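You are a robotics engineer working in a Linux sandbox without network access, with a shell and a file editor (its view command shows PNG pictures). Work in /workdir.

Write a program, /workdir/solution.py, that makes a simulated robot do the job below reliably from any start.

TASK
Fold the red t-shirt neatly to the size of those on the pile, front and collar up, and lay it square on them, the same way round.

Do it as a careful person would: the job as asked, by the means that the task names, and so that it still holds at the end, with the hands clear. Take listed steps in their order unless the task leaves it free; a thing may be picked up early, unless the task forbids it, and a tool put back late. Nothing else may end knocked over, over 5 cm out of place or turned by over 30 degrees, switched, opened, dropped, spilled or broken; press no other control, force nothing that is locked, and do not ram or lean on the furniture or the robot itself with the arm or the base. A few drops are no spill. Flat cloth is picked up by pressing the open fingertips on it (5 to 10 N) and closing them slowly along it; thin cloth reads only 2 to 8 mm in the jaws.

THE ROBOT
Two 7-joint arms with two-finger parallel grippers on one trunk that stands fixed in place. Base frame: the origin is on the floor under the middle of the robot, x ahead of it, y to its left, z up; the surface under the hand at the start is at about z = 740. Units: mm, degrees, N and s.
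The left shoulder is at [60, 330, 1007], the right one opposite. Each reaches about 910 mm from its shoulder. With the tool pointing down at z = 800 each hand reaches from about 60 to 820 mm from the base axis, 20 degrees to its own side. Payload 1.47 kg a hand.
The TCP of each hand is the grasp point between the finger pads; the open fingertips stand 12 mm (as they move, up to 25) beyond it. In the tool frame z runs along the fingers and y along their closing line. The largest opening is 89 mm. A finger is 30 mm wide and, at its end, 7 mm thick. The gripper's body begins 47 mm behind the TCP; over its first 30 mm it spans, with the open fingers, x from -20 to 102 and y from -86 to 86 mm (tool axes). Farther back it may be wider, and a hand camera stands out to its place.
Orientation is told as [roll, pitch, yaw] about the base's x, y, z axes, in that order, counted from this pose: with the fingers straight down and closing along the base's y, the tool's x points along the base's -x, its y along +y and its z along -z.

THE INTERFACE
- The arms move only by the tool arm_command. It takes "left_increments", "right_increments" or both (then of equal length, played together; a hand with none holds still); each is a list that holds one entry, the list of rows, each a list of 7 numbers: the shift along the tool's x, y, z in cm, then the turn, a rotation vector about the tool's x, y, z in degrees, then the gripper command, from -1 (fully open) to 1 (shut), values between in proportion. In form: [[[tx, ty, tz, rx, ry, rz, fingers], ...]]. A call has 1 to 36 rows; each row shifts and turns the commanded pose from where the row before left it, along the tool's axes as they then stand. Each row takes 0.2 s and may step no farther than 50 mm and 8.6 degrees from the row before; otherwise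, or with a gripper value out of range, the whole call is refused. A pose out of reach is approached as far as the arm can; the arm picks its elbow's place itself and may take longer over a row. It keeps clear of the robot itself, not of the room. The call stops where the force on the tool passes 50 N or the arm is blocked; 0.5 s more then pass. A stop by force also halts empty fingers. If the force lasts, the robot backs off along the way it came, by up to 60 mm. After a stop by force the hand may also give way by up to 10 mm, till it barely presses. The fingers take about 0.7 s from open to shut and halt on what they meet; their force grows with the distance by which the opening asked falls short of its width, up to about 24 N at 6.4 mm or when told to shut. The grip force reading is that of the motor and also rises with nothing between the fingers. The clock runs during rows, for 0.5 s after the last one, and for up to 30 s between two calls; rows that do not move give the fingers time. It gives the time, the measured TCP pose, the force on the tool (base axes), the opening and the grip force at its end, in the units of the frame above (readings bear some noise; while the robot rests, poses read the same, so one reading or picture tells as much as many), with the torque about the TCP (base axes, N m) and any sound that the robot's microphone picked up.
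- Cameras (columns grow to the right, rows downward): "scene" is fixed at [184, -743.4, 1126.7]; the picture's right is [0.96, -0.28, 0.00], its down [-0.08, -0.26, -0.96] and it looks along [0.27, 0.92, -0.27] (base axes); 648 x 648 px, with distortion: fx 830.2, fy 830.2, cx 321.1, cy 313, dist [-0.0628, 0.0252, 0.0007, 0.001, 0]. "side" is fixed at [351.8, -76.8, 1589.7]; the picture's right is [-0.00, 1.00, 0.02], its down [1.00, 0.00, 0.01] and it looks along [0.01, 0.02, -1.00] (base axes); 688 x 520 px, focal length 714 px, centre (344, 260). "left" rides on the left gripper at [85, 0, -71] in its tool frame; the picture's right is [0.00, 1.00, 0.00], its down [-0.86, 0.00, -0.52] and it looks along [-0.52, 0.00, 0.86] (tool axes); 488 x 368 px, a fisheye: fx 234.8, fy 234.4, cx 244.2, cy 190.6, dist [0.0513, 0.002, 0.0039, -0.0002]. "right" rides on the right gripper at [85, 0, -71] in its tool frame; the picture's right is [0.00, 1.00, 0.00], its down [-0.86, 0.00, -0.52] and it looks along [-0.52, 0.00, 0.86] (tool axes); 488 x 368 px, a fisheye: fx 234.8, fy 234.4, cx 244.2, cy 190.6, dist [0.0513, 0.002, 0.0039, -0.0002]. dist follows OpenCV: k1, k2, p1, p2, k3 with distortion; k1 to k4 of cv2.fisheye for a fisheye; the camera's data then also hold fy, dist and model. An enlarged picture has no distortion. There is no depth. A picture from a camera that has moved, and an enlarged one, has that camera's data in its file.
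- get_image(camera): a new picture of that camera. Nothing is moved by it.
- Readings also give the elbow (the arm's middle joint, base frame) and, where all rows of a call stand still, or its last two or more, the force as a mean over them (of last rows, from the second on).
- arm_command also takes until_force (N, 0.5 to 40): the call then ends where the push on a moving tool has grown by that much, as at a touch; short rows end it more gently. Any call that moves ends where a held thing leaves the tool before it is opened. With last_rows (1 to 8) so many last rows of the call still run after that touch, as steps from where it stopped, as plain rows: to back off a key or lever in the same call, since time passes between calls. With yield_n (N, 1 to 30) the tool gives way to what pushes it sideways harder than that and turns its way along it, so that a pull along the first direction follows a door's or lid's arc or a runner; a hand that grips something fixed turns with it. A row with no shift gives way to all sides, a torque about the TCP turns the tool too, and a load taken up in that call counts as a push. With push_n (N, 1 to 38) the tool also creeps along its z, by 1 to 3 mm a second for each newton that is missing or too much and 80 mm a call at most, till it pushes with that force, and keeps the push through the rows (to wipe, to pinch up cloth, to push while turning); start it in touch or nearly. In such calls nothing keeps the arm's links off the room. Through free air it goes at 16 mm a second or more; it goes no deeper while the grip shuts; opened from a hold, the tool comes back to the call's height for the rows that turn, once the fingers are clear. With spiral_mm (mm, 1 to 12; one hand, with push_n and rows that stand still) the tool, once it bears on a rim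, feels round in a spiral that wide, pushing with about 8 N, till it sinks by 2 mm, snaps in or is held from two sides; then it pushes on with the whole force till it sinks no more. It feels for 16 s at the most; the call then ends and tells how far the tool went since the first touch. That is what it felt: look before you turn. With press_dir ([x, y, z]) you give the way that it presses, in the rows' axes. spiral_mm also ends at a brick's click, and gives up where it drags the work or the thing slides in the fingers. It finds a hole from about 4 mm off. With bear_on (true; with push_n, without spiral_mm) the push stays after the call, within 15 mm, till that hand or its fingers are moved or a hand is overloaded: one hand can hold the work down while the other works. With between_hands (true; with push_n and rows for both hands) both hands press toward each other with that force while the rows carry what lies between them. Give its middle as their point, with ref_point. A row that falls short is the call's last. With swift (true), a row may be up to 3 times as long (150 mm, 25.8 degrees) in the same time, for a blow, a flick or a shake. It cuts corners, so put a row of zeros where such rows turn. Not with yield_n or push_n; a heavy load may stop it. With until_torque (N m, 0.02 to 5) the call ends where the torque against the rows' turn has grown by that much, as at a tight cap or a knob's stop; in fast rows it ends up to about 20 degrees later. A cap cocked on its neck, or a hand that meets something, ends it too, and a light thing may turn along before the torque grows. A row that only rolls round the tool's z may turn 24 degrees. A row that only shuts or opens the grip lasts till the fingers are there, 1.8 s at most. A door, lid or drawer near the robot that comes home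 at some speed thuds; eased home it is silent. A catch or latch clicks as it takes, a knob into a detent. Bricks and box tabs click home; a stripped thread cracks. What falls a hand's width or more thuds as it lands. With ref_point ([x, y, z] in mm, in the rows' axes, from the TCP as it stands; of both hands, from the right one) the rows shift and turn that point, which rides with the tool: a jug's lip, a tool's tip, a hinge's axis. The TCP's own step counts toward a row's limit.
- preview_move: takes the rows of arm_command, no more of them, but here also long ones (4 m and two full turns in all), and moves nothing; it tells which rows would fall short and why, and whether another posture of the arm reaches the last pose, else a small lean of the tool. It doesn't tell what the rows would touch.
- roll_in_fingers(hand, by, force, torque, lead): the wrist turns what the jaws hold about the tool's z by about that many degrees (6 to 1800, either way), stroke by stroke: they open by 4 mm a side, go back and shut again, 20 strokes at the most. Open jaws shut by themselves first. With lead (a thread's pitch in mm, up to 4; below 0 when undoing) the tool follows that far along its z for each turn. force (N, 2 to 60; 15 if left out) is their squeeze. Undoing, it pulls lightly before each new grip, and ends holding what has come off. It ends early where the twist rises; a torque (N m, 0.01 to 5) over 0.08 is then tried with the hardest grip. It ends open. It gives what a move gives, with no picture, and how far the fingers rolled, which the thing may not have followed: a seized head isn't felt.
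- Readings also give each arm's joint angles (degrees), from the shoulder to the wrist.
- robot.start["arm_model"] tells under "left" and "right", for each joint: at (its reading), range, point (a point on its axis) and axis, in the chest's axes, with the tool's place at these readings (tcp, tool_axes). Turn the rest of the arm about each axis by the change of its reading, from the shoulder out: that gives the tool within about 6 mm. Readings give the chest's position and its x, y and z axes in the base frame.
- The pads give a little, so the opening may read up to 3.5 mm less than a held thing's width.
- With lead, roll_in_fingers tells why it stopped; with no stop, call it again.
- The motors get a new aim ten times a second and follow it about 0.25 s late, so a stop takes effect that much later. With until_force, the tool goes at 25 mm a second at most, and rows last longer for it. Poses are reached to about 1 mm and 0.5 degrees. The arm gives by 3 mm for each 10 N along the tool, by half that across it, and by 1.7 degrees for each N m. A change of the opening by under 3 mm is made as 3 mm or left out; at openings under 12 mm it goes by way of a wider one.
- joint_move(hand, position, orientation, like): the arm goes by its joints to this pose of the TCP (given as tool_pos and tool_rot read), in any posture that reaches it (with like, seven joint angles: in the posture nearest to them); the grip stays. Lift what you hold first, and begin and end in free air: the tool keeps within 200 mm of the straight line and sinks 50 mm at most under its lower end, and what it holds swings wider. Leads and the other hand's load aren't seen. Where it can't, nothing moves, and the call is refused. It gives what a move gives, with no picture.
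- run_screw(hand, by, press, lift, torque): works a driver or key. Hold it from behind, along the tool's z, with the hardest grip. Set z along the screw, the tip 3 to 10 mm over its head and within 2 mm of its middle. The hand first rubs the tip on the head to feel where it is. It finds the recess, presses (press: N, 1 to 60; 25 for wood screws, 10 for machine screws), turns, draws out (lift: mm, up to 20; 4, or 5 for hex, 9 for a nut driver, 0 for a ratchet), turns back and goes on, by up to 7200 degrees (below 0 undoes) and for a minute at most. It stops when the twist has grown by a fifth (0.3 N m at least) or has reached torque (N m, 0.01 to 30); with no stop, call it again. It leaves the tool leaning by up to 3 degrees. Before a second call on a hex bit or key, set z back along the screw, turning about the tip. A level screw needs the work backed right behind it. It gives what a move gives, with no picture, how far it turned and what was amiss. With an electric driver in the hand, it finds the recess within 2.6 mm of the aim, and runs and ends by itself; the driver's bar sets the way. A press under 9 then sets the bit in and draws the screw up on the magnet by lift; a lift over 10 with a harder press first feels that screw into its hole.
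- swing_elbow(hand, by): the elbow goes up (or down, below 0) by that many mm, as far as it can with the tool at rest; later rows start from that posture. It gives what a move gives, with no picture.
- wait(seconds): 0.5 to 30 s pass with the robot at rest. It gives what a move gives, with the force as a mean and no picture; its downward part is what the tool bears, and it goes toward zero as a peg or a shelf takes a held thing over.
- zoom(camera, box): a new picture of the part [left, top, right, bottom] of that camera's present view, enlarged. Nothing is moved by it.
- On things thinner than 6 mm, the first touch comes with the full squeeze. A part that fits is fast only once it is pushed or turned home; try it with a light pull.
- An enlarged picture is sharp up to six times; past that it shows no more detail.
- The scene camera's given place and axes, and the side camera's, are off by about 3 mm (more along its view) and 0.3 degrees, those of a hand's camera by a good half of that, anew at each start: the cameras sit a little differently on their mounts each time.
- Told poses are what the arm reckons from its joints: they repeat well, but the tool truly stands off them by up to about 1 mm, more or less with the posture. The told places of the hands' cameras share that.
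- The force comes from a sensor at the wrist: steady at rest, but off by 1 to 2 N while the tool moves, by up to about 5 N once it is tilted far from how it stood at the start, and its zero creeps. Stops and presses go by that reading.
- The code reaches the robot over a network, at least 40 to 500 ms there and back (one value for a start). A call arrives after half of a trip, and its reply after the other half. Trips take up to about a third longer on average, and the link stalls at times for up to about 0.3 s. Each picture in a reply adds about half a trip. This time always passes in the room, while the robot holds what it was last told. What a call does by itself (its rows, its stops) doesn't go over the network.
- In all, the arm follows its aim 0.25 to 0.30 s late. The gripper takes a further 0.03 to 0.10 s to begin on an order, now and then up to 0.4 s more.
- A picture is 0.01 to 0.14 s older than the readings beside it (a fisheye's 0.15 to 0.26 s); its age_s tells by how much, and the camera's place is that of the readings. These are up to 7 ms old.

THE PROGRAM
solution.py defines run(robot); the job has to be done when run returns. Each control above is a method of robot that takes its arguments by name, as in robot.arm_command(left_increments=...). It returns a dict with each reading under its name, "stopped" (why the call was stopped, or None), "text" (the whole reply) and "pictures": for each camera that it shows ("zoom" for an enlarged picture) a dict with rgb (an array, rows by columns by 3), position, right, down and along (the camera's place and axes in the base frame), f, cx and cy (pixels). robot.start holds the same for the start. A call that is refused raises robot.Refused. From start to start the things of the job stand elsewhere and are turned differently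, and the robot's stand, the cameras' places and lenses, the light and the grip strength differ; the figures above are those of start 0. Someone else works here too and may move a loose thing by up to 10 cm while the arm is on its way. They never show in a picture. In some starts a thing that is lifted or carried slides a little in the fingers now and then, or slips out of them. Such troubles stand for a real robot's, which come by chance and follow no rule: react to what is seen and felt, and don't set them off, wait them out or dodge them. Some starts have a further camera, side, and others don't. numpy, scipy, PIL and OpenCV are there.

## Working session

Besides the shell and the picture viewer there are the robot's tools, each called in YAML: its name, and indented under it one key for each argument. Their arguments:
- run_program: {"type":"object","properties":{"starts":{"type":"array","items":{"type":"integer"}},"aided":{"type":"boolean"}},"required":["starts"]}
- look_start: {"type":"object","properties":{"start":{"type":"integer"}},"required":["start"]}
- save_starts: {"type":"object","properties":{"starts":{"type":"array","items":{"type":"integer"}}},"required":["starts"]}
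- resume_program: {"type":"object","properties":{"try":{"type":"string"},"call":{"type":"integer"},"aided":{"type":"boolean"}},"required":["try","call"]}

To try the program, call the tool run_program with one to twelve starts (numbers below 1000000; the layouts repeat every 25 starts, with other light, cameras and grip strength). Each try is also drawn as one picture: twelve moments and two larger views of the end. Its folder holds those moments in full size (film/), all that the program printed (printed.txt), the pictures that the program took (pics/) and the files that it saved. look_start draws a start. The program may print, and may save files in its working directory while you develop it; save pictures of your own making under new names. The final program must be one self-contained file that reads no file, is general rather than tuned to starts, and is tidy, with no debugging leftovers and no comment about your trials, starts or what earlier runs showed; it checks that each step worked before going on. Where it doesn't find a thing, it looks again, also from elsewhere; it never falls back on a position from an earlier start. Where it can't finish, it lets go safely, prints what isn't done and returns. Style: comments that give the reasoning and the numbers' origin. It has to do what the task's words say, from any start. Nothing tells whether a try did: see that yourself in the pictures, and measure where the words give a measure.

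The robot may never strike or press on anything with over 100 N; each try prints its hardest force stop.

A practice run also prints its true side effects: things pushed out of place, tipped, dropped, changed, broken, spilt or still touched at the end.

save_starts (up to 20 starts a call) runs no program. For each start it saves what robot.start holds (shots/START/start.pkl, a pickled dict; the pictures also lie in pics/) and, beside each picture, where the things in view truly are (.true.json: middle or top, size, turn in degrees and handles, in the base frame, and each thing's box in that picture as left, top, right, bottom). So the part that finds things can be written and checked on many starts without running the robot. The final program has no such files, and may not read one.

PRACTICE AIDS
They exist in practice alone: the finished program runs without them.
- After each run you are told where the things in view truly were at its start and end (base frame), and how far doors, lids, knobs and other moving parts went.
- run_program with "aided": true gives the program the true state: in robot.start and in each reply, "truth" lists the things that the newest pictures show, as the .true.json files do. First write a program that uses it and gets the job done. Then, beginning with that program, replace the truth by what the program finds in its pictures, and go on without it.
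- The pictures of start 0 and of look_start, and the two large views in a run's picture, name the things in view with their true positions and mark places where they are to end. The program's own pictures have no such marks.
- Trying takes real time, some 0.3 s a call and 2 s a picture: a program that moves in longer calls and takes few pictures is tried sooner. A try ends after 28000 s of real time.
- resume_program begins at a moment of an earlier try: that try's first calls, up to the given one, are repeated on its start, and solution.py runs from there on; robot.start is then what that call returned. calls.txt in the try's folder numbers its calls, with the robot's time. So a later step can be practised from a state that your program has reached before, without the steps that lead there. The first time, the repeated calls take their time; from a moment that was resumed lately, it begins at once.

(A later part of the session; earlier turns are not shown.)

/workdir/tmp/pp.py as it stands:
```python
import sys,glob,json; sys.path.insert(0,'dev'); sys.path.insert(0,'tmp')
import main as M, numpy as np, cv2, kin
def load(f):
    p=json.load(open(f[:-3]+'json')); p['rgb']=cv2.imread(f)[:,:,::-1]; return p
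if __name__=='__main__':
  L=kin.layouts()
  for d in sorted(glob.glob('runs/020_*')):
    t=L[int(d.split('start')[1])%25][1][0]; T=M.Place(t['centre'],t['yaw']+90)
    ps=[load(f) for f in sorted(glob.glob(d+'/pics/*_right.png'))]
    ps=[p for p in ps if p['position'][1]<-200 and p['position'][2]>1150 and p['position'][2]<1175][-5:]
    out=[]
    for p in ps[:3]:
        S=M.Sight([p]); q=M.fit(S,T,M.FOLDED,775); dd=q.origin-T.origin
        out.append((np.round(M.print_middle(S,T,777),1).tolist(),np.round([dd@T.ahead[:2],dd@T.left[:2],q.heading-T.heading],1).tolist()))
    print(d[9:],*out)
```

View /workdir/runs/028_start99519/film.png

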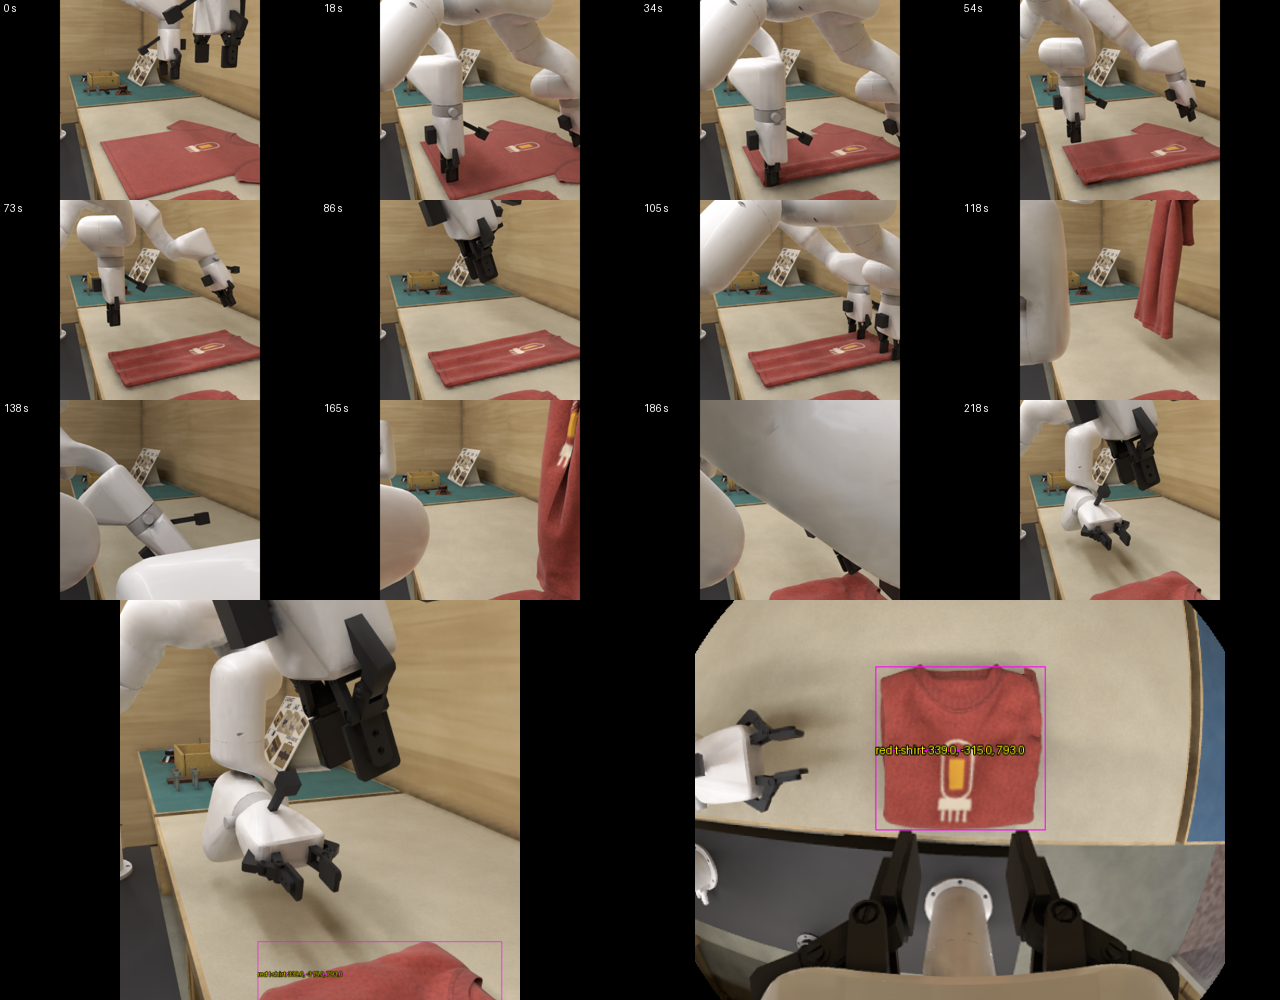

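```bash
cd /workdir; wc dev/main.py; cat dev/main.py | sed -n 1,420p
```

```text
  744  5197 38356 dev/main.py
"""Fold the red t-shirt and lay it square on the pile of folded ones.

The shirt stays front up throughout. Each side is pinched along its fold line, lifted so that
side and sleeve hang, and set down on them. The strip that this leaves is taken by its
shoulders, its hem is set down at the pile's collar end, and it is laid back and forward again:
that folds it in half right on the pile, so no finished packet has to be carried. Last, its edges
are patted flat.

Lengths are in mm and angles in degrees. On a garment, a runs from hem to collar, c to the left.
"""
from collections import namedtuple
from contextlib import suppress

import cv2
import numpy as np
from scipy.ndimage import map_coordinates
from scipy.optimize import least_squares
from scipy.spatial.transform import Rotation

HANDS = ("left", "right")
SIDE = {"left": 1, "right": -1}
TABLE = 740  # as given for the surface under the hands; the pinches feel for the exact height
UP = np.array([0, 0, 1.0])
DOWN = np.diag([-1.0, 1, -1])  # the tool's axes at roll = pitch = yaw = 0

# The garments' outlines as (a, c), measured in pictures from above.
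OPEN_SIDE = [(0, 182), (290, 182), (281, 220), (384, 276), (441, 183), (452, 161)]
TUCKED_SIDE = [(0, 93), (475, 109)]
COLLAR = [(483, 76), (497, 58), (484, 33), (480, 0), (484, -33), (497, -58), (483, -76)]
FOLDED = np.array([(-104, 90), (-54, 99), (84, 103), (116, 80), (110, -20), (103, -95),
                   (84, -103), (0, -104), (-109, -89), (-116, -30)], float)

# Where a side is pinched: 4 mm outside the edge it is to get, as the fold's bend takes that up.
# The hem end is made narrower, since it spreads again when it is set down on the pile.
SHOULDER_PINCH = (453, 113)
HEM_PINCH = (22, 98)

# The strip is held this far from its hem and this far from its middle, where jaws opened so
# wide gather the body together with the flap under it.
HANG, STRIP_HALF, STRIP_OPENING = 404, 84, 44
# The shut jaws read under 1.6 mm when empty, about 3 on the body alone and 4.5 to 8 with the flap.
BODY_HOLD, FULL_HOLD = 2.0, 4.2
# Half the hands' distance: the pinches leave 77 mm. A little more holds the shoulders taut to be
# laid; much less, with the fingers rolled inward, curls the hanging flaps shut.
LAY_HALF, CARRY_HALF, CARRY_ROLL = 81, 32, 54

# The fingertips' way over the pile, as a, height over it, roll and pitch. From LANDING they come
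# back by as much as they sink, which keeps the hem half taut; the hem settles at about a = 100.
LANDING = 124
WAY_BACK = [(79, 362, CARRY_ROLL, 42), (-11, 278, CARRY_ROLL, 22)]
# They then arch forward over the fold and end 80 mm, their distance from the neck, short of the
# pile's collar end, on the 22 mm of cloth that lie under them.
WAY_ON = [(-100, 190, 36, 10), (-90, 160, 30, 12), (-52, 116, 26, 20), (-10, 90, 20, 36),
          (32, 56, 20, 36), (40, 22, 20, 36)]

Pose = namedtuple("Pose", "position axes opening")
# Pairs of poses over the pile; front and half are the landing's a and half span.
Plan = namedtuple("Plan", "viewpoint landing front half back on")


class Trouble(Exception):
    """A step didn't work."""


class Place:
    """Where a garment lies: an origin on the table and its heading from hem to collar."""

    def __init__(self, origin, heading):
        self.origin, self.heading = np.asarray(origin, float)[:2], heading
        cos, sin = np.cos(np.radians(heading)), np.sin(np.radians(heading))
        self.ahead, self.left = np.array([cos, sin, 0]), np.array([-sin, cos, 0])

    def at(self, a, c, z):
        return (np.append(self.origin, z) + np.multiply.outer(a, self.ahead)
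                + np.multiply.outer(c, self.left))

    def moved(self, a, c, turn=0):
        return Place(self.at(a, c, 0), (self.heading + turn + 180) % 360 - 180)


# ---------------------------------------------------------------------------------- seeing

class Sight:
    """What pictures of the hand cameras say about points in the room."""

    def __init__(self, pictures):
        self.views = []
        for picture in pictures:
            smooth = cv2.GaussianBlur(picture["rgb"].astype(np.float32), (0, 0), 0.6) + 8
            red, green = smooth[..., 0], smooth[..., 1]
            # The brightest tenth is table. Taking its tint off removes the camera's colour
            # cast; the cloth then reads about 0.7, and its blurred edge lies at 0.3.
            bright = np.percentile(green, 90)
            redness = np.log(red / green)
            redness -= np.median(redness[green >= bright])
            cloth = np.clip((redness - 0.3) / 0.2, -1, 1)
            # The black fingers and the gripper's body in the last rows hide what is behind.
            dark = (red < 0.35 * bright) & (cloth < 0)
            hidden = cv2.dilate(dark.astype(np.uint8), np.ones((5, 5)))
            hidden[300:] = 1
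            self.views.append((picture, cloth, 1.0 - hidden))

    def __call__(self, points):
        """1 for red cloth, -1 for anything else, 0 if unseen; the nearest camera counts."""
        value, nearest = np.zeros(points.shape[:-1]), np.full(points.shape[:-1], np.inf)
        for picture, cloth, shown in self.views:
            ray = points - picture["position"]
            x, y, z = (ray @ picture[axis] for axis in ("right", "down", "along"))
            off = np.maximum(np.hypot(x, y), 1e-9)
            angle = np.arctan2(off, z)
            scale = angle * np.polyval([*picture["dist"][::-1], 1], angle ** 2) / off  # fisheye
            pixel = [picture["fy"] * y * scale + picture["cy"],
                     picture["f"] * x * scale + picture["cx"]]
            distance = np.linalg.norm(ray, axis=-1)
            best = (angle < 1.1) & (distance < nearest)
            best &= map_coordinates(shown, pixel, order=1) > 0.99
            value[best] = map_coordinates(cloth, pixel, order=1)[best]
            nearest[best] = distance[best]
        return value


def shirt_outline(tucked):
    """The shirt's outline with these sides (1 left, -1 right) tucked under."""
    left, right = (np.array(TUCKED_SIDE if side in tucked else OPEN_SIDE, float) * (1, side)
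                   for side in (1, -1))
    return np.vstack([left, COLLAR, right[::-1]])


def border(outline):
    """Points about 8 mm apart along an outline, and the outward normals there."""
    points, normals = [], []
    for p, q in zip(outline, np.roll(outline, -1, axis=0)):
        length = np.linalg.norm(q - p)
        count = int(length // 8) + 1
        points += [p + (q - p) * (k + 0.5) / count for k in range(count)]
        normals += [(q - p)[::-1] * (-1, 1) / length] * count
    return np.array(points), np.array(normals)


def search(sight, outline, z, headings):
    """The rough place at which the outline holds most cloth and has least in a band round it."""
    cell, band = 6, 5
    xs, ys = np.arange(-200, 1300, cell), np.arange(-1100, 1000, cell)
    seen = sight(Place((0, 0), 0).at(*np.meshgrid(xs, ys, indexing="ij"), z)).astype(np.float32)
    best_score, best = -np.inf, None
    for heading in headings:
        corners = Place((0, 0), heading).at(*outline.T, z)[:, :2] / cell
        low = np.floor(corners.min(0)) - band
        inside = np.zeros((corners.max(0) - low + band + 1).astype(int), np.float32)
        cv2.fillPoly(inside, [np.rint(corners - low).astype(np.int32)[:, ::-1]], 1)
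        pattern = 2 * inside - cv2.dilate(inside, np.ones((2 * band + 1, 2 * band + 1)))
        _, score, _, (j, i) = cv2.minMaxLoc(cv2.matchTemplate(seen, pattern, cv2.TM_CCORR))
        if score > best_score:
            best_score, best = score, Place(np.array([xs[i], ys[j]]) - low * cell, heading)
    return best


def edge_offsets(sight, place, points, normals, z, reach):
    """How far out along each normal the cloth ends; nan where no edge shows within reach."""
    steps = np.arange(-reach - 5, reach + 5) + 0.5
    probes = points[:, None] + steps[:, None] * normals[:, None]
    values = sight(place.at(probes[..., 0], probes[..., 1], z))
    total = np.cumsum(np.pad(values, ((0, 0), (1, 0))), axis=1)
    # 5 mm before a point against 5 mm behind it: 1 at a clean edge, 0.5 at the view's end.
    drop = (2 * total[:, 5:-5] - total[:, :-10] - total[:, 10:]) / 10
    offsets = np.arange(-reach, reach + 1.0)
    nearest = np.argmax(drop - 0.003 * abs(offsets), axis=1)
    return np.where(drop.max(1) > 0.55, offsets[nearest], np.nan)


def fit(sight, place, outline, z):
    """Draws the outline from a rough place onto the cloth's edges; stray edges weigh little."""
    points, normals = border(outline)
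    lever = np.radians(points[:, 0] * normals[:, 1] - points[:, 1] * normals[:, 0])
    for reach in (25, 15, 10, 10):
        offsets = edge_offsets(sight, place, points, normals, z, reach)
        found = ~np.isnan(offsets)
        if found.sum() < 10:
            break
        weight = 1 / np.hypot(1, 4 * offsets[found] / reach)
        effect = np.c_[normals, lever][found] * weight[:, None]
        place = place.moved(*np.linalg.lstsq(effect, offsets[found] * weight, rcond=1e-3)[0])
    return place


def match(sight, place, outline, z, margin):
    """The share of the outline in view, and the share of that which has an edge within margin."""
    points, normals = border(outline)
    inner, outer = (sight(place.at(*(points + d * normals).T, z)) for d in (-margin, margin))
    shown = (inner != 0) & (outer != 0)
    return shown.mean(), ((inner > 0) & (outer < 0)).sum() / max(shown.sum(), 1)


def sticking_out(sight, place, outline, z, margin):
    """The points of the outline beyond which there is still cloth at that distance."""
    points, normals = border(outline)
    return points[sight(place.at(*(points + margin * normals).T, z)) > 0]


def print_middle(sight, place, z):
    """(a, c) of the pale print on a folded shirt, or None if it shows none."""
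    a, c = np.meshgrid(np.arange(-100, 91, 2.0), np.arange(-80, 81, 2.0), indexing="ij")
    pale = sight(place.at(a, c, z)) < 0
    # The print covers some 500 of these 2 mm cells.
    return np.array([a[pale].mean(), c[pale].mean()]) if pale.sum() > 150 else None


# ---------------------------------------------------------------------------------- moving

def hand_pose(tip, heading, opening, roll=0, pitch=0, tilt=0):
    """The pose with the fingertips at tip, the jaws closing across the heading and the camera
    on the side that it points to. Roll leans the fingers to the right; pitch (of the rolled
    hand) and tilt (about the closing line) lean them forward."""
    turn = Rotation.from_euler("ZYX", [heading + 180, pitch, roll], degrees=True)
    axes = (turn * Rotation.from_euler("Y", tilt, degrees=True)).as_matrix() @ DOWN
    # The tips stand 24 mm beyond the TCP; a tilted finger, 30 mm wide, touches with its corner.
    return Pose(tip - axes @ [-15 if tilt else 0, 0, 24], axes, opening)


def camera_pose(camera, heading, pitch=0):
    """The pose that puts the hand's camera, at [85, 0, -71] in the tool, at this point."""
    axes = hand_pose(np.zeros(3), heading, None, pitch=pitch).axes
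    return Pose(camera - axes @ [85, 0, -71], axes, None)


def shifted(poses, shift, apart=0):
    """Both poses moved by shift; the left one also by apart, the right one against it."""
    return {hand: pose._replace(position=pose.position + shift + SIDE[hand] * apart)
            for hand, pose in poses.items()}


def strain(hand, tip, fingers, spare):
    """By how many mm the arm is out of its good range with the fingers in these directions.

    From the arm model: the wrist is 271 mm behind the fingertips and 76 mm off their line, and
    can be 205 to 639 mm from the shoulder. It also has to stay off both arms' columns."""
    wrist = tip - 271 * fingers
    own, other = (wrist - [60, 330 * side, 1007] for side in (SIDE[hand], -SIDE[hand]))
    along = (own * fingers).sum(-1)
    stretch = np.hypot(along, np.linalg.norm(own - along[..., None] * fingers, axis=-1) - 76)
    faults = (stretch - 639 + spare / 4, 205 + spare / 2 - stretch,
              200 + spare / 2 - np.linalg.norm(own[..., :2], axis=-1),
              240 + spare - np.linalg.norm(other[..., :2], axis=-1))
    return np.maximum(faults, 0).sum(0)


def strip_pair(place, a, z, half, roll, pitch, opening=0, spare=0):
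    """Both hands at c = +-half, leaning inward and forward as near to roll and pitch as the
    arms allow. Returns their poses and the squared degrees they are off by, inf out of reach."""
    # Upright grippers need 148 mm between them; rolled by 40 degrees, their tips can meet.
    rolls, pitches = np.meshgrid(np.arange(40 if half < 60 else 0, 77.0, 2),
                                 np.arange(-10, 69.0, 2), indexing="ij")
    r, p = np.radians(rolls), np.radians(pitches)
    cost, faults = {}, {}
    for hand in HANDS:
        fingers = (np.multiply.outer(np.cos(r) * np.sin(p), place.ahead)
                   - np.multiply.outer(SIDE[hand] * np.sin(r), place.left)
                   - np.multiply.outer(np.cos(r) * np.cos(p), UP))
        faults[hand] = strain(hand, place.at(a, SIDE[hand] * half, z), fingers, spare)
        cost[hand] = (rolls - roll) ** 2 + 1000 * faults[hand]
    # Both hands get the same pitch, or the cloth between them would twist.
    costs = sum(cost[hand].min(0) for hand in HANDS) + 2 * (pitches[0] - pitch) ** 2
    j = np.argmin(costs)
    poses, off = {}, costs[j]
    for hand in HANDS:
        i = np.argmin(cost[hand][:, j])
        off = np.inf if faults[hand][i, j] else off
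        tip = place.at(a, SIDE[hand] * (half - 4 * np.sin(r[i, j])), z)  # the pad's thickness
        poses[hand] = hand_pose(tip, place.heading, opening, SIDE[hand] * rolls[i, j],
                                pitches[i, j])
    return poses, off


class Arms:
    """Moves both hands through poses given in the base frame, and checks that they arrive."""

    def __init__(self, robot):
        self.robot, self.reading = robot, robot.start
        self.model = robot.start["arm_model"]
        self.opening = {hand: self.reading[hand + "_width"] for hand in HANDS}

    def hold(self):
        """The thinner of the two jaws' readings."""
        return min(self.reading[hand + "_width"] for hand in HANDS)

    def poses(self, opening=None):
        """Where the hands are now; with another opening, if one is given."""
        poses = {}
        for hand in HANDS:
            turn = Rotation.from_euler("xyz", self.reading[hand + "_tool_rot"], degrees=True)
            poses[hand] = Pose(np.array(self.reading[hand + "_tool_pos"]),
                               turn.as_matrix() @ DOWN,
                               self.opening[hand] if opening is None else opening)
        return poses

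    def look(self, hands=HANDS):
        self.reading = self.robot.wait(seconds=0.5)  # a picture is older than its pose
        return [self.robot.get_image(camera=hand)["pictures"][hand] for hand in hands]

    def increments(self, rows):
        """Rows of poses as arm_command takes them: each relative to the one before."""
        lists = {}
        for hand, last in self.poses().items():
            steps = []
            for row in rows:
                pose = row[hand]
                shift = last.axes.T @ (pose.position - last.position) / 10
                turn = Rotation.from_matrix(last.axes.T @ pose.axes).as_rotvec(degrees=True)
                steps.append([*shift.tolist(), *turn.tolist(),
                              float(np.clip(1 - 2 * pose.opening / 89, -1, 1))])
                last = pose
            lists[hand + "_increments"] = [steps]
        return lists

    def reaches(self, waypoints):
        reply = self.robot.preview_move(**self.increments(waypoints))
        return "fall short" not in reply["text"]

    def play(self, rows, **options):
        """Runs the rows. If the cloth slips from a hand they go on, as hold() tells of that."""
        while rows:
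            part = rows[:36]
            self.reading = self.robot.arm_command(**self.increments(part), **options)
            self.opening = {hand: part[-1][hand].opening for hand in HANDS}
            stopped, now = self.reading["stopped"], self.poses()
            misses = [max(np.linalg.norm(now[hand].position - row[hand].position)
                          for hand in HANDS) for row in part]
            if stopped and "left the tool" not in stopped:
                raise Trouble(f"a move was stopped: {stopped}")
            if not stopped and misses[-1] > 20 and "push_n" not in options:
                raise Trouble(f"a hand fell short by {misses[-1]:.0f} mm")
            rows = rows[np.argmin(misses) + 1 if stopped else len(part):]

    def follow(self, waypoints, step=25, rest=1, least=1, **options):
        """Along straight lines through the waypoints, in rows of at most step mm and 7 degrees
        (at least so many rows each), and then so many rows at rest."""
        rows, last = [], self.poses()
        for goal in waypoints:
            turn = {h: Rotation.from_matrix(goal[h].axes @ last[h].axes.T).as_rotvec()
                    for h in HANDS}
            shift = {h: goal[h].position - last[h].position for h in HANDS}
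            count = max(least, *(np.linalg.norm(shift[h]) / step for h in HANDS),
                        *(np.degrees(np.linalg.norm(turn[h])) / 7 for h in HANDS))
            for share in np.linspace(0, 1, int(np.ceil(count)) + 1)[1:]:
                rows.append({
                    h: Pose(last[h].position + share * shift[h],
                            Rotation.from_rotvec(share * turn[h]).as_matrix() @ last[h].axes,
                            (1 - share) * last[h].opening + share * goal[h].opening)
                    for h in HANDS})
            last = goal
        self.play(rows + [last] * rest, **options)

    def pinch(self, poses):
        """Comes down to these poses just over the cloth, the last 45 mm ready to stop at a
        touch, presses the open tips on it with 7 N and closes them along it."""
        self.follow([shifted(poses, 45 * UP)], step=40, rest=0)
        self.follow([poses], until_force=15)
        for _ in range(4):
            self.follow([self.poses()], least=4, rest=0, push_n=7)
            if min(self.reading[hand + "_ft_force"][2] for hand in HANDS) > 4:
                self.follow([self.poses(0)], least=4, rest=0, push_n=7)
                return
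        raise Trouble("the fingertips didn't come down on the cloth")

    def release(self, opening, rows=4):
        """Opens in place. While the tips touch, that spreads the gathered cloth out again."""
        self.follow([self.poses(opening)], least=rows)

    def posture(self, hand, pose):
        """Joint angles for the pose with the elbow up and the wrist unturned: from there the
        folding moves stay clear of the joints' limits."""
        model = self.model[hand]
        joints = list(zip(np.array(model["axis"]), np.array(model["point"]), model["at"]))

        def errors(angles):
            position, axes = np.array(model["tcp"]), np.array(model["tool_axes"]).T
            for (axis, point, at), angle in list(zip(joints, angles))[::-1]:
                turn = Rotation.from_rotvec(axis * (angle - at), degrees=True).as_matrix()
                position, axes = point + turn @ (position - point), turn @ axes
            return np.r_[position + self.reading["chest position"] - pose.position,
                         300 * Rotation.from_matrix(axes @ pose.axes.T).as_rotvec()]

        # First guess: the arm in the upright plane through the goal, straighter when it is far.
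        x, y = pose.position[:2] - model["point"][0][:2]
        far = np.hypot(x, y)
        guess = np.array([np.degrees(np.arctan2(y, x)) * model["axis"][0][2], 0.17 * (far - 350),
                          0, np.clip(231 - 0.23 * far, 30, 170), 0, 40, 0])
        guess[6] = min(range(-170, 171, 10),
                       key=lambda last: np.linalg.norm(errors([*guess[:6], last])[3:]))
        low, high = np.array(model["range"]).T
        pull = 0.002 * np.array([10, 1, 10, 1, 3, 1, 1])
        return least_squares(lambda angles: np.r_[errors(angles), pull * (angles - guess)],
                             np.clip(guess, low + 4, high - 4), bounds=(low + 3, high - 3)).x

    def try_flight(self, hand, pose):
        orientation = Rotation.from_matrix(pose.axes @ DOWN).as_euler("xyz", degrees=True)
        try:
            self.reading = self.robot.joint_move(
                hand=hand, position=pose.position.tolist(), orientation=orientation.tolist(),
                like=self.posture(hand, pose).tolist())
        except self.robot.Refused:
            return False
        if self.reading["stopped"]:
            raise Trouble(f"a move was stopped: {self.reading['stopped']}")
        return True

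    def park(self, hand):
        """Takes the hand high up in front of its own shoulder, out of the other one's way."""
        side = SIDE[hand]
        return self.try_flight(hand, hand_pose(np.array([430, 330 * side, 1000]), -90 * side, None))

    def fly(self, poses):
        """Takes empty hands through free air to these poses. A flight that is refused has the
        other hand in its way, so it is tried again after that one has moved."""
        for make_room in (False, False, True):
            if make_room:
                for hand in HANDS:
                    self.park(hand)
            waiting = [hand for hand, pose in self.poses().items() if hand in poses
                       and (np.linalg.norm(pose.position - poses[hand].position) > 3
```

```bash
cd /workdir; sed -n 420,744p dev/main.py
```

```text
                       and (np.linalg.norm(pose.position - poses[hand].position) > 3
                            or not np.allclose(pose.axes, poses[hand].axes, atol=0.03))]
            if all([self.try_flight(hand, poses[hand]) for hand in waiting]):
                return
        raise Trouble("a place is out of the arms' reach")


# ----------------------------------------------------------------------------- the job's steps

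def find_shirt(arms, last):
    """Looks for the shirt from above its last place, then from either side of that. Returns
    its place and the sides that are tucked under, with nothing of them showing."""
    middle = last.at(240, 0, 0)[1] if last else 0
    headings = last.heading + np.arange(-40, 41, 4) if last else np.arange(-180, 180, 5)
    core = np.meshgrid(np.arange(20, 461, 10.0), np.arange(-70, 71, 10.0))
    best_score, found = 0.5, None  # with one side in disorder, 0.6 of the outline still matches
    for y in np.clip(middle + np.array([0, 180, -180]), -200, 200):
        # 430 mm up and back to back, the two cameras cover a metre of the table's width.
        arms.fly({hand: camera_pose(np.array([470, y + 92 * SIDE[hand], TABLE + 430]),
                                    -90 * SIDE[hand]) for hand in HANDS})
        sight = Sight(arms.look())
        for state in ((), (1,), (-1,), (1, -1)):
            outline, z = shirt_outline(state), TABLE + 2 + 2 * len(state)
            shirt = fit(sight, search(sight, outline, z, headings), outline, z)
            score = np.prod(match(sight, shirt, outline, z, margin=20))
            # The pile, too, fits one end of the outline, but it leaves the other end bare.
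            if score > best_score and (sight(shirt.at(*core, z)) > 0).mean() > 0.8:
                out = sticking_out(sight, shirt, shirt_outline((1, -1)), z, margin=22)
                tucked = tuple(side for side in (1, -1) if (side * out[:, 1] > 0).sum() < 3)
                best_score, found = score, (shirt, tucked)
        if best_score > 0.8:
            break
    if found is None:
        raise Trouble("no spread-out red shirt is to be seen")
    return found


def tuck_side(arms, shirt, tucked, side):
    """Folds one more side with its sleeve under the body. Leaves the shirt as it is if it turns
    out to lie elsewhere or a pinch catches nothing; the look that follows tells."""
    off_middle = shirt.at(240, 0, 0)[1]
    far, near = HANDS[::side]  # the arm of that side reaches the shoulder, the other the hem
    # Pinched alike, the first side would come out 7 mm wider than the second.
    shoulder, hem = np.add([SHOULDER_PINCH, HEM_PINCH], (0, 3.5 if tucked else -3.5))

    def pair(inward, height, opening):
        # High up, the far hand leans toward the middle to keep its wrist in reach. Both hands
        # draw 1 mm apart while they hold, to keep the fold line straight.
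        roll, pull = 30 * side * np.clip((height - 20) / 150, 0, 1), 0 if opening else 1
        (a0, c0), (a1, c1), z = shoulder, hem, TABLE + height
        return {far: hand_pose(shirt.at(a0 + pull, side * (c0 - inward), z), shirt.heading,
                               opening, roll=roll, tilt=22),
                near: hand_pose(shirt.at(a1 - pull, side * (c1 - inward), z), shirt.heading,
                                opening)}

    arms.fly(pair(0, 110, 40))
    sight, outline = Sight(arms.look()), shirt_outline(tucked)
    expected, shirt = shirt, fit(sight, shirt, outline, TABLE + 2)
    if (np.linalg.norm(shirt.at(240, 0, 0) - expected.at(240, 0, 0)) > 15
            or match(sight, shirt, outline, TABLE + 2, margin=12)[1] < 0.5):
        return
    arms.pinch(pair(0, 11, 40))
    if arms.hold() < BODY_HOLD:
        arms.release(40)
        arms.follow([pair(0, 110, 40)], step=40)
        return

    # The pinch gathers 18 mm of the body, so the fold ends that far in. Going on outward draws
    # the body flat, and with the first side also draws the shirt to the middle between the arms.
    end = 18 - (8 if tucked else max(abs(off_middle), 25))
    # At 175 mm the side and sleeve hang free. From 185 mm inward the hands then come down as
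    # fast as they go out, so that the sleeve's tip stays where it lands.
    top = max(end + 185, 53)
    lift = [pair(0.08 * top, 30, 0), pair(0.45 * top, 100, 0), pair(top, 175, 0)]
    lay = [pair(top - 25, 143, 0), pair(top - 150, 28, 0), pair(top - 175, 9, 0), pair(end, 6, 0)]
    arms.follow(lift)
    arms.follow(lay)
    arms.release(25, rows=2)
    arms.follow([pair(end - 4, 50, 25), pair(end - 4, 110, 25)], step=40, rest=0)


def find_pile(arms):
    """Returns the pile's place and the height of its top."""
    for hand, y in (("right", -250), ("right", -450), ("left", 250), ("left", 450)):
        arms.fly({hand: camera_pose(np.array([450, y, TABLE + 430]), -90 * SIDE[hand])})
        sight, z = Sight(arms.look([hand])), TABLE + 35
        pile = search(sight, FOLDED, z, np.arange(-180, 180, 5))
        shown, share = match(sight, pile, FOLDED, z, margin=18)
        mark = print_middle(sight, pile, z)
        if shown < 0.5 or share < 0.8 or mark is None:
            continue
        # The outline is nearly square; the print, at the fold's end, tells the way round.
        pile = pile.moved(0, 0, 90 * round(np.degrees(np.arctan2(-mark[1], -mark[0])) / 90))
        pictures = []
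        for c in (60, -60):
            arms.fly({hand: camera_pose(pile.at(-15, c, TABLE + 420), pile.heading, pitch=20)})
            pictures += arms.look([hand])
        # The top is at the height where both pictures put the print at the same spot.
        a, c = np.meshgrid(np.arange(-100, 30, 2.0), np.arange(-60, 61, 2.0))
        one, other = Sight(pictures[:1]), Sight(pictures[1:])
        z = min(range(TABLE + 10, TABLE + 150),
                key=lambda z: np.mean((one(pile.at(a, c, z)) - other(pile.at(a, c, z))) ** 2))
        sight = Sight(pictures)
        pile = fit(sight, pile, FOLDED, z - 2)
        shown, share = match(sight, pile, FOLDED, z - 2, margin=10)
        if shown > 0.8 and share > 0.8:
            return pile, z + 4  # the collar stands that much over the print
    raise Trouble("no pile of folded shirts is to be seen")


def take_strip(arms, strip, least_hold):
    """Pinches the strip's two edges below the shoulders and lifts it till it hangs free.
    Returns whether both hands hold it well; if not, it lies on the table and they are clear."""
    def pair(a, height, half, roll=0, pitch=0, opening=0):
        return strip_pair(strip, a, TABLE + height, half, roll, pitch, opening)[0]

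    arms.fly(pair(HANG, 110, 100))
    sight, z = Sight(arms.look()), TABLE + 6
    points = np.array([(HANG + a, 107 * side) for side in (1, -1) for a in (-15, 0, 15)]
                      + [(484, c) for c in (-15, 0, 15)], float)
    normals = np.repeat([(0, 1), (0, -1), (1, 0)], 3, axis=0)
    edges = edge_offsets(sight, strip, points, normals, z, reach=25).reshape(3, 3)
    if np.isnan(edges).any() or match(sight, strip, shirt_outline((1, -1)), z, 20)[1] < 0.7:
        return False
    left, right, neck = np.median(edges, axis=1)
    strip = strip.moved(neck, (left - right) / 2)
    half = STRIP_HALF + (left + right) / 2
    arms.pinch(pair(HANG, 17, half, opening=STRIP_OPENING))
    # A thin hold lacks the tucked layers, which would fall out and bunch under the shoulder.
    if arms.hold() > least_hold + 1:
        down = arms.poses()
        arms.follow([pair(HANG - 5, 45, 74, 14, 10)])
        if arms.hold() > least_hold:
            # Close together, the hands can't pull the cloth out of each other's jaws, and they
            # can lean inward and forward for reach.
            arms.follow([pair(HANG - 50, 160, 74, 36, 36),
                         pair(HANG - 100, HANG + 80, CARRY_HALF, 50, 50)])
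            if arms.hold() > least_hold:
                return True
            put_back(arms, strip)
            return False
        arms.follow([down])
    arms.release(STRIP_OPENING)
    arms.follow([shifted(arms.poses(), 100 * UP)], step=40)
    return False


def leave_shoulders(arms, place, a, z):
    """Lets go of the shoulders, which the fingertips have laid down at (a, z)."""
    arms.release(STRIP_OPENING)
    # The fingers leave along their own line, so as not to lift the cloth.
    back = {hand: pose._replace(position=pose.position - 55 * pose.axes[:, 2])
            for hand, pose in arms.poses().items()}
    clear = strip_pair(place, a - 30, z + 130, 122, 30, 20, STRIP_OPENING)[0]
    arms.follow([back, clear], step=40, rest=0)


def put_back(arms, strip):
    """Lays the hanging strip out on the table again, hem first, and drags it 30 mm straight."""
    def pair(a, height, half, roll, pitch):
        return strip_pair(strip, a, TABLE + height, half, roll, pitch)[0]

    arms.follow([pair(0, HANG + 40, CARRY_HALF, 50, 10)], rest=6)
    arms.follow([pair(0, HANG - 20, CARRY_HALF, 50, 10), pair(270, 190, LAY_HALF, 36, 20),
                 pair(HANG + 22, 42, LAY_HALF, 20, 36), pair(HANG + 30, 8, LAY_HALF, 20, 36)])
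    leave_shoulders(arms, strip, HANG + 30, TABLE + 8)


def plan_lay(arms, pile, top, aside=0):
    """The hands' poses over the pile, for a hem that is to land aside mm to the left."""
    # The model of the arms' range is rough, so other margins are tried till the robot agrees.
    for spare in (0, 20, 45, -20):
        def pair(a, height, half, roll, pitch):
            place = pile.moved(0, aside * height / HANG)
            return strip_pair(place, a, top + height, half, roll, pitch, spare=spare)

        # The pile is seen best from its near end, but the arms may be too cramped there.
        views = {a: pair(a, HANG + 40, CARRY_HALF, 44, 16) for a in range(-135, -30, 20)}
        viewpoint = views[min(views, key=lambda a: views[a][1] + 15 * a)][0]
        # One hand works far across the body; a wider span brings it nearer its shoulder.
        for half in (CARRY_HALF, 42, 50):
            front = next((a for a in range(LANDING, -60, -5)
                          if pair(a, HANG + 15, half, CARRY_ROLL, 50)[1] < np.inf), -60)
            if front >= 40:
                break
        landing = pair(front, HANG + 15, half, CARRY_ROLL, 50)[0]
        back = [pair(a, height, half, *lean)[0] for a, height, *lean in WAY_BACK if a < front - 15]
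        on = [pair(a, height, LAY_HALF, *lean)[0] for a, height, *lean in WAY_ON]
        if front > -60 and arms.reaches([viewpoint, landing, *back, *on]):
            return Plan(viewpoint, landing, front, half, back, on)
    raise Trouble("the pile is out of reach")


def carry_to_pile(arms, pile, top):
    """Brings the hanging strip to the pile's near end and looks at the pile once more. Returns
    its place, which is another one if it has been moved, or None if it isn't there."""
    arms.follow([plan_lay(arms, pile, top).viewpoint])
    sight, z = Sight(arms.look()), top - 6
    for place in (pile, search(sight, FOLDED, z, pile.heading + np.arange(-40, 41, 4))):
        now = fit(sight, place, FOLDED, z)
        shown, share = match(sight, now, FOLDED, z, margin=12)
        if shown > 0.5 and share > 0.6:
            # This view is slanted, so a small difference says less than the look from above.
            return pile if np.linalg.norm(now.origin - pile.origin) < 10 else now
    return None


def fold_over(arms, pile, top, plan):
    """Sets the hem down at the pile's collar end and lays the strip back and forward again.
    Returns how far the cloth then reaches out to the left and to the right."""
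    # Where the hands can't get as far as a = 95, a short run-up swings the hem there: it lands
    # half the run-up ahead of them. They take the wider span only on the way.
    run_up = 0 if plan.front >= 95 else np.clip(2 * (95 - plan.front), 30, 140)

    def short(share, more=0):
        return shifted(plan.landing, more - share * run_up * pile.ahead,
                       apart=share * (CARRY_HALF - plan.half) * pile.left)

    arms.follow([short(1, 15 * UP - max(40 - run_up, 0) * pile.ahead)])
    # The hanging strip swings about once a second; two seconds bring it to rest.
    arms.follow([short(1)], step=10, rest=10)
    if run_up:
        arms.play([short(2 / 3), short(1 / 3), short(0)]
                  + [short(0, -drop * UP) for drop in (10, 58, 106) if plan.front + drop < 165])
    arms.follow(([] if run_up else [short(0, -25 * UP)]) + plan.back + plan.on[:1])
    arms.follow(plan.on[1:])
    # Here each camera looks straight down on the edge of its own side.
    a, c = np.meshgrid(np.arange(40, 91, 10.0), np.arange(90, 160.0), indexing="ij")
    return [90 + (Sight([picture])(pile.at(a, SIDE[hand] * c, top + 8)) > 0).sum(1).max()
            for hand, picture in zip(HANDS, arms.look())]


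def lay_on_pile(arms, pile, top):
    """Folds the hanging strip in half onto the pile, anew if the lower half shows beside it."""
    # The hem drifts about 3 mm toward the arm that reaches across the body.
    aside = 3 * np.sign(pile.origin[1])
    for tries_left in (2, 1, 0):
        plan = plan_lay(arms, pile, top, aside)
        left, right = fold_over(arms, pile, top, plan)
        # The pile itself reads up to 112 mm, and the top half ends at 104.
        if max(left, right) <= 117 or not tries_left:
            break
        aside -= np.clip((left - right) / 2, -8, 8)
        arms.follow(plan.on[::-1], rest=0)
    leave_shoulders(arms, pile, WAY_ON[-1][0], top + WAY_ON[-1][1])


def pat_flat(arms, pile, top):
    """Presses down the ridges that the jaws have left along both edges. The fingertips only go
    straight down and up, since a stroke would drag the top half aside."""
    clear = arms.poses()
    for a in range(65, -80, -35):  # a finger is 30 mm wide
        # The ridges stand up to 45 mm over the pile; pressed to 17, they push back with 3 N.
        low = strip_pair(pile, a, top + 17, 80, 16, 20, opening=16)[0]
        high = shifted(low, 40 * UP)
        if arms.reaches([high, low]):
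            arms.follow([high, low], step=15, rest=2)
            arms.follow([high], rest=0)
    arms.follow([clear], rest=0)


def inspect(arms, pile, top):
    """Looks at the pile from above and returns what is amiss."""
    arms.park("left")
    arms.fly({"right": camera_pose(pile.at(-15, 0, TABLE + 420), pile.heading, pitch=20)})
    sight, faults = Sight(arms.look(["right"])), []
    if len(sticking_out(sight, pile, FOLDED, top + 20, margin=28)) > 2:
        faults.append("the shirt stands out over the pile's edge by more than 25 mm")
    # The print's middle is 165 mm from the neck, and that belongs at the pile's end, a = 118.
    mark = print_middle(sight, pile, top + 30)
    if mark is None or np.abs(mark - (118 - 165, 0)).max() > 25:
        faults.append("the shirt's front isn't in the middle of the pile")
    return faults


def let_go(arms):
    """After a mishap: lowers what the hands hold before they open, and takes them clear."""
    def to_height(height):
        lowest = min(pose.position[2] for pose in arms.poses().values())
        arms.follow([shifted(arms.poses(), (TABLE + height - lowest) * UP)])

    steps = [lambda: to_height(130)] if min(arms.opening.values()) == 0 else []
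    for step in steps + [lambda: arms.release(STRIP_OPENING), lambda: to_height(280)]:
        with suppress(Trouble, arms.robot.Refused):
            step()


def fold_and_lay(arms):
    """Looks at the shirt and does the step that it needs next, till it lies on the pile. Three
    rounds do if all goes well. Returns the pile's place and the height of its top."""
    shirt, pinches = None, 0
    for _ in range(10):
        shirt, tucked = find_shirt(arms, shirt)
        if len(tucked) < 2:
            # The side nearer the middle between the arms comes first.
            side = -tucked[0] if tucked else -1 if shirt.at(240, 0, 0)[1] > 0 else 1
            tuck_side(arms, shirt, tucked, side)
            continue
        pile, top = find_pile(arms)
        pinches += 1
        if take_strip(arms, shirt, FULL_HOLD if pinches < 3 else BODY_HOLD):
            pile = carry_to_pile(arms, pile, top)
            if pile and arms.hold() > BODY_HOLD:
                lay_on_pile(arms, pile, top)
                return pile, top
            put_back(arms, shirt)
    raise Trouble("ten rounds didn't bring it there")


def run(robot):
    arms = Arms(robot)
    undone = "the shirt doesn't lie folded on the pile"
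    try:
        pile, top = fold_and_lay(arms)
        undone = "the shirt is on the pile, but not yet smoothed and checked"
        pat_flat(arms, pile, top)
        faults = inspect(arms, pile, top)
    except (Trouble, robot.Refused) as trouble:
        let_go(arms)
        print(f"Not done: {undone} ({trouble}).")
        return
    if faults:
        print(f"Not done neatly: {'; '.join(faults)}.")
    else:
        print("The shirt lies folded on the pile.")
```

```bash
cd /workdir; cat tmp/k9.py; cat dev/hook.py; cat dev/v28.py; cat tmp/fin.py
```

```text
import sys; sys.path.insert(0,'tmp'); sys.path.insert(0,'dev')
from pp import kin
import main as m, numpy as np
L=kin.layouts()
def lean(pile,pose,hand):
    f=pose.axes[:,2]; r=np.degrees(np.arcsin(-m.SIDE[hand]*f@pile.left)); p=np.degrees(np.arctan2(f@pile.ahead,-f[2])); return (round(r),round(p))
class A:
    def reaches(s,w): return True
for k in range(25):
    t=L[k][1][0]; pile=m.Place(t['centre'],t['yaw']+90); p=m.plan_lay(A(),pile,782)
    f=lambda ps:"%2d|%2d/%2d"%(lean(pile,ps['left'],'left')[0],*lean(pile,ps['right'],'right'))
    va=((p.viewpoint['left'].position+p.viewpoint['right'].position)/2)
    print("%2d"%k,t['centre'][:2],"%3d"%(t['yaw']+90),'view',va[:2].round(),f(p.viewpoint),'land',p.front,f(p.landing),'back',*map(f,p.back),'on',*map(f,p.on[:2]))


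# ======================================================================= development hook
import pickle, time
def log(*a):
    with open('log.txt','a') as f: f.write(' '.join(map(str,a))+'\n')
def r1(x): return np.round(np.array(x,float),1).tolist()
class Proxy:
    def __init__(s,robot):
        s.r=robot; s.start=robot.start; s.Refused=robot.Refused; s.truth=robot.start.get('truth'); s.n=0; s.t0=time.time(); s.k=0; s.known={}; s.note(s.truth)
    def note(s,t):
        if t is None: return
        s.truth=t['things'] if isinstance(t,dict) else t
        for x in s.truth:
            if x['name']=='red t-shirt': s.known['shirt']=x
            elif x['centre'][2]>762: s.known['pile']=x
    def __getattr__(s,name):
        def call(**kw):
            s.n+=1
            try: o=getattr(s.r,name)(**kw)
            except s.Refused as ex: log(s.n,name,'REFUSED',ex); raise
            s.note(o.get('truth'))
            if name=='preview_move': log(s.n,'preview',o['text'][:300].replace('\n',' | '))
            elif name=='get_image': s.pic=o['pictures'][kw['camera']]; log(s.n,'image',kw['camera'])
            else: log(s.n,name[:5],len(kw['left_increments'][0]) if 'left_increments' in kw else kw.get('hand'),'push' if 'push_n' in kw else '',f"t={o['time_s']} real={time.time()-s.t0:.0f}",o['stopped'] or '',*[f"| {o[h+'_tool_pos']} w={o[h+'_width']} F={o[h+'_ft_force']}" for h in HANDS],'' if name!='arm_command' or 'row ' not in o['text'] else [l[:200] for l in o['text'].split('\n') if 'row ' in l])
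            return o
        return call
    def snap(s,tag,cams):
        pics={c:s.get_image(camera=c)['pictures'][c] for c in cams}; s.k+=1
        pickle.dump(dict(pics=pics,truth=s.truth),open(f'snap_{s.k:02d}_{tag}.pkl','wb'))
def own(pl,p): d=np.array(p[:2])-pl.origin; return r1([d@pl.ahead[:2],d@pl.left[:2]])
def truth_in(pl):
    t=P.known.get('shirt')
    return t and dict(hem=[own(pl,c) for c in t['own_corners'][:2]],neck=own(pl,t['neck']))
def wrap(name,after=None,before=None):
    f=globals()[name]
    def g(*a,**k):
        if before: before(*a,**k)
        out=f(*a,**k)
        if after: after(out,*a,**k)
        return out
    globals()[name]=g
def after_match(out,sight,place,outline,z,margin):
    log('  MATCH',len(outline),margin,r1(np.array(out)*100))
    if margin==12 and len(outline)==10: log('  PEEK',own(P.pile[0],place.origin),r1(place.heading-P.pile[0].heading))
def after_pile(out,arms):
    t=P.known.get('pile'); P.pile=out
    log('PILE',*out[0].origin,out[0].heading,out[1],t and (own(Place(t['centre'],t['yaw']+90),out[0].origin),r1(out[0].heading-t['yaw']-90)))
wrap('match',after_match)
wrap('find_shirt',lambda out,*a:log('SHIRT',r1(out[0].origin),r1(out[0].heading),out[1],truth_in(out[0])))
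wrap('find_pile',after_pile)
wrap('take_strip',lambda out,*a:log('TAKEN',out,truth_in(a[1])),lambda *a:log('STRIP'))
wrap('plan_lay',lambda out,*a:log('PLAN',out.front,out.half))
wrap('print_middle',lambda out,*a:log('  PRINT',out is not None and r1(out)))
wrap('inspect',lambda out,arms,pile,top:log('END',out,truth_in(pile)))
wrap('fold_over',lambda out,arms,pile,top,plan:(P.snap('hem',HANDS),log('LAND',plan.front,plan.half,[int(x) for x in out],truth_in(pile))))
wrap('put_back',before=lambda *a:log('PUTBACK'))
wrap('let_go',before=lambda *a:log('LETGO'))
_run=run
def run(robot):
    global P
    P=Proxy(robot); rng=np.random.default_rng(int(abs(np.array(robot.start['pictures']['scene']['position'])).sum()*10))
    v=variant(rng,robot); log('VARIANT',v); globals().update({k:x for k,x in v.items() if k.isupper()})
    _run(P)
    if hasattr(P,'pile'):
        pile=P.pile[0]; arms=Arms(P); arms.reading=P.wait(seconds=.5); P.snap('d',('right',))
        with suppress(Exception):
            arms.fly({'left':hand_pose(pile.at(0,210,840),pile.heading-85,40,tilt=78)}); P.snap('e',('left',))
def variant(rng,robot):
    global pat_flat,inspect
    orig=inspect; pat=pat_flat
    def insp(arms,pile,top):
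        out=orig(arms,pile,top); P.snap('s0',('right',)); log('SHOT s1',P.known['shirt']['top_z']-781); return out
    inspect=insp
    return {}
import sys,glob,re,os; sys.path.insert(0,'tmp')
from geo import *; import pickle
from pp import load,kin
L=kin.layouts()
# fin.py RUN : end pictures in the pile's frame, with the pile's box and the +-25 mm boxes
ims=[]; res=float(sys.argv[2]) if len(sys.argv)>2 else .8
for d in sorted(glob.glob(f'runs/{sys.argv[1]}_*'),key=lambda d:int(d.split('start')[1])):
    fs=sorted(glob.glob(d+'/snap_*_d.pkl'))
    if fs: p=pickle.load(open(fs[-1],'rb'))['pics']['right']
    else: p=load(sorted(glob.glob(d+'/pics/*_right.png'))[-1])
    log=open(d+'/log.txt').read() if os.path.exists(d+'/log.txt') else ''
    t=L[int(d.split('start')[1])%25][1][0]; x,y=t['centre'][:2]; yaw=t['yaw']+90
    u=np.array([np.cos(np.radians(yaw)),np.sin(np.radians(yaw)),0]); v=np.array([-u[1],u[0],0])
    A,C=np.meshgrid(np.arange(185,-185,-res),np.arange(185,-185,-res),indexing='ij'); P=np.array([x,y,803])+A[...,None]*u+C[...,None]*v
    U,V,ok=project(p,P); im=cv2.remap(np.ascontiguousarray(p['rgb']),U.astype('f4'),V.astype('f4'),cv2.INTER_CUBIC); n=len(im)
    im=np.clip(im*(150/np.median(im[int(n*.3):int(n*.45),int(n*.4):int(n*.6),0])),0,255).astype('u1')
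    for m,col in ((0,(0,255,0)),(25,(0,120,255))):
        for sa in (1,-1):
            for sc in (1,-1):
                q=lambda a,c:(int((185-c)/res),int((185-a)/res)); a,c=sa*(122+m),sc*(107.5+m)
                cv2.line(im,q(a,c),q(a-sa*20,c),col,1); cv2.line(im,q(a,c),q(a,c-sc*20),col,1)
    cv2.putText(im,d[5:],(4,14),0,.5,(0,0,0),1)
    if log: cv2.putText(im,' '.join(re.findall(r': ([^,}]+)',re.search('VARIANT (.*)',log)[1])),(4,im.shape[0]-6),0,.5,(0,0,0),1)
    ims.append(im)
while len(ims)%4: ims.append(ims[0]*0)
cv2.imwrite('tmp/o.png',np.vstack([np.hstack(ims[i:i+4]) for i in range(0,len(ims),4)])[:,:,::-1])
```

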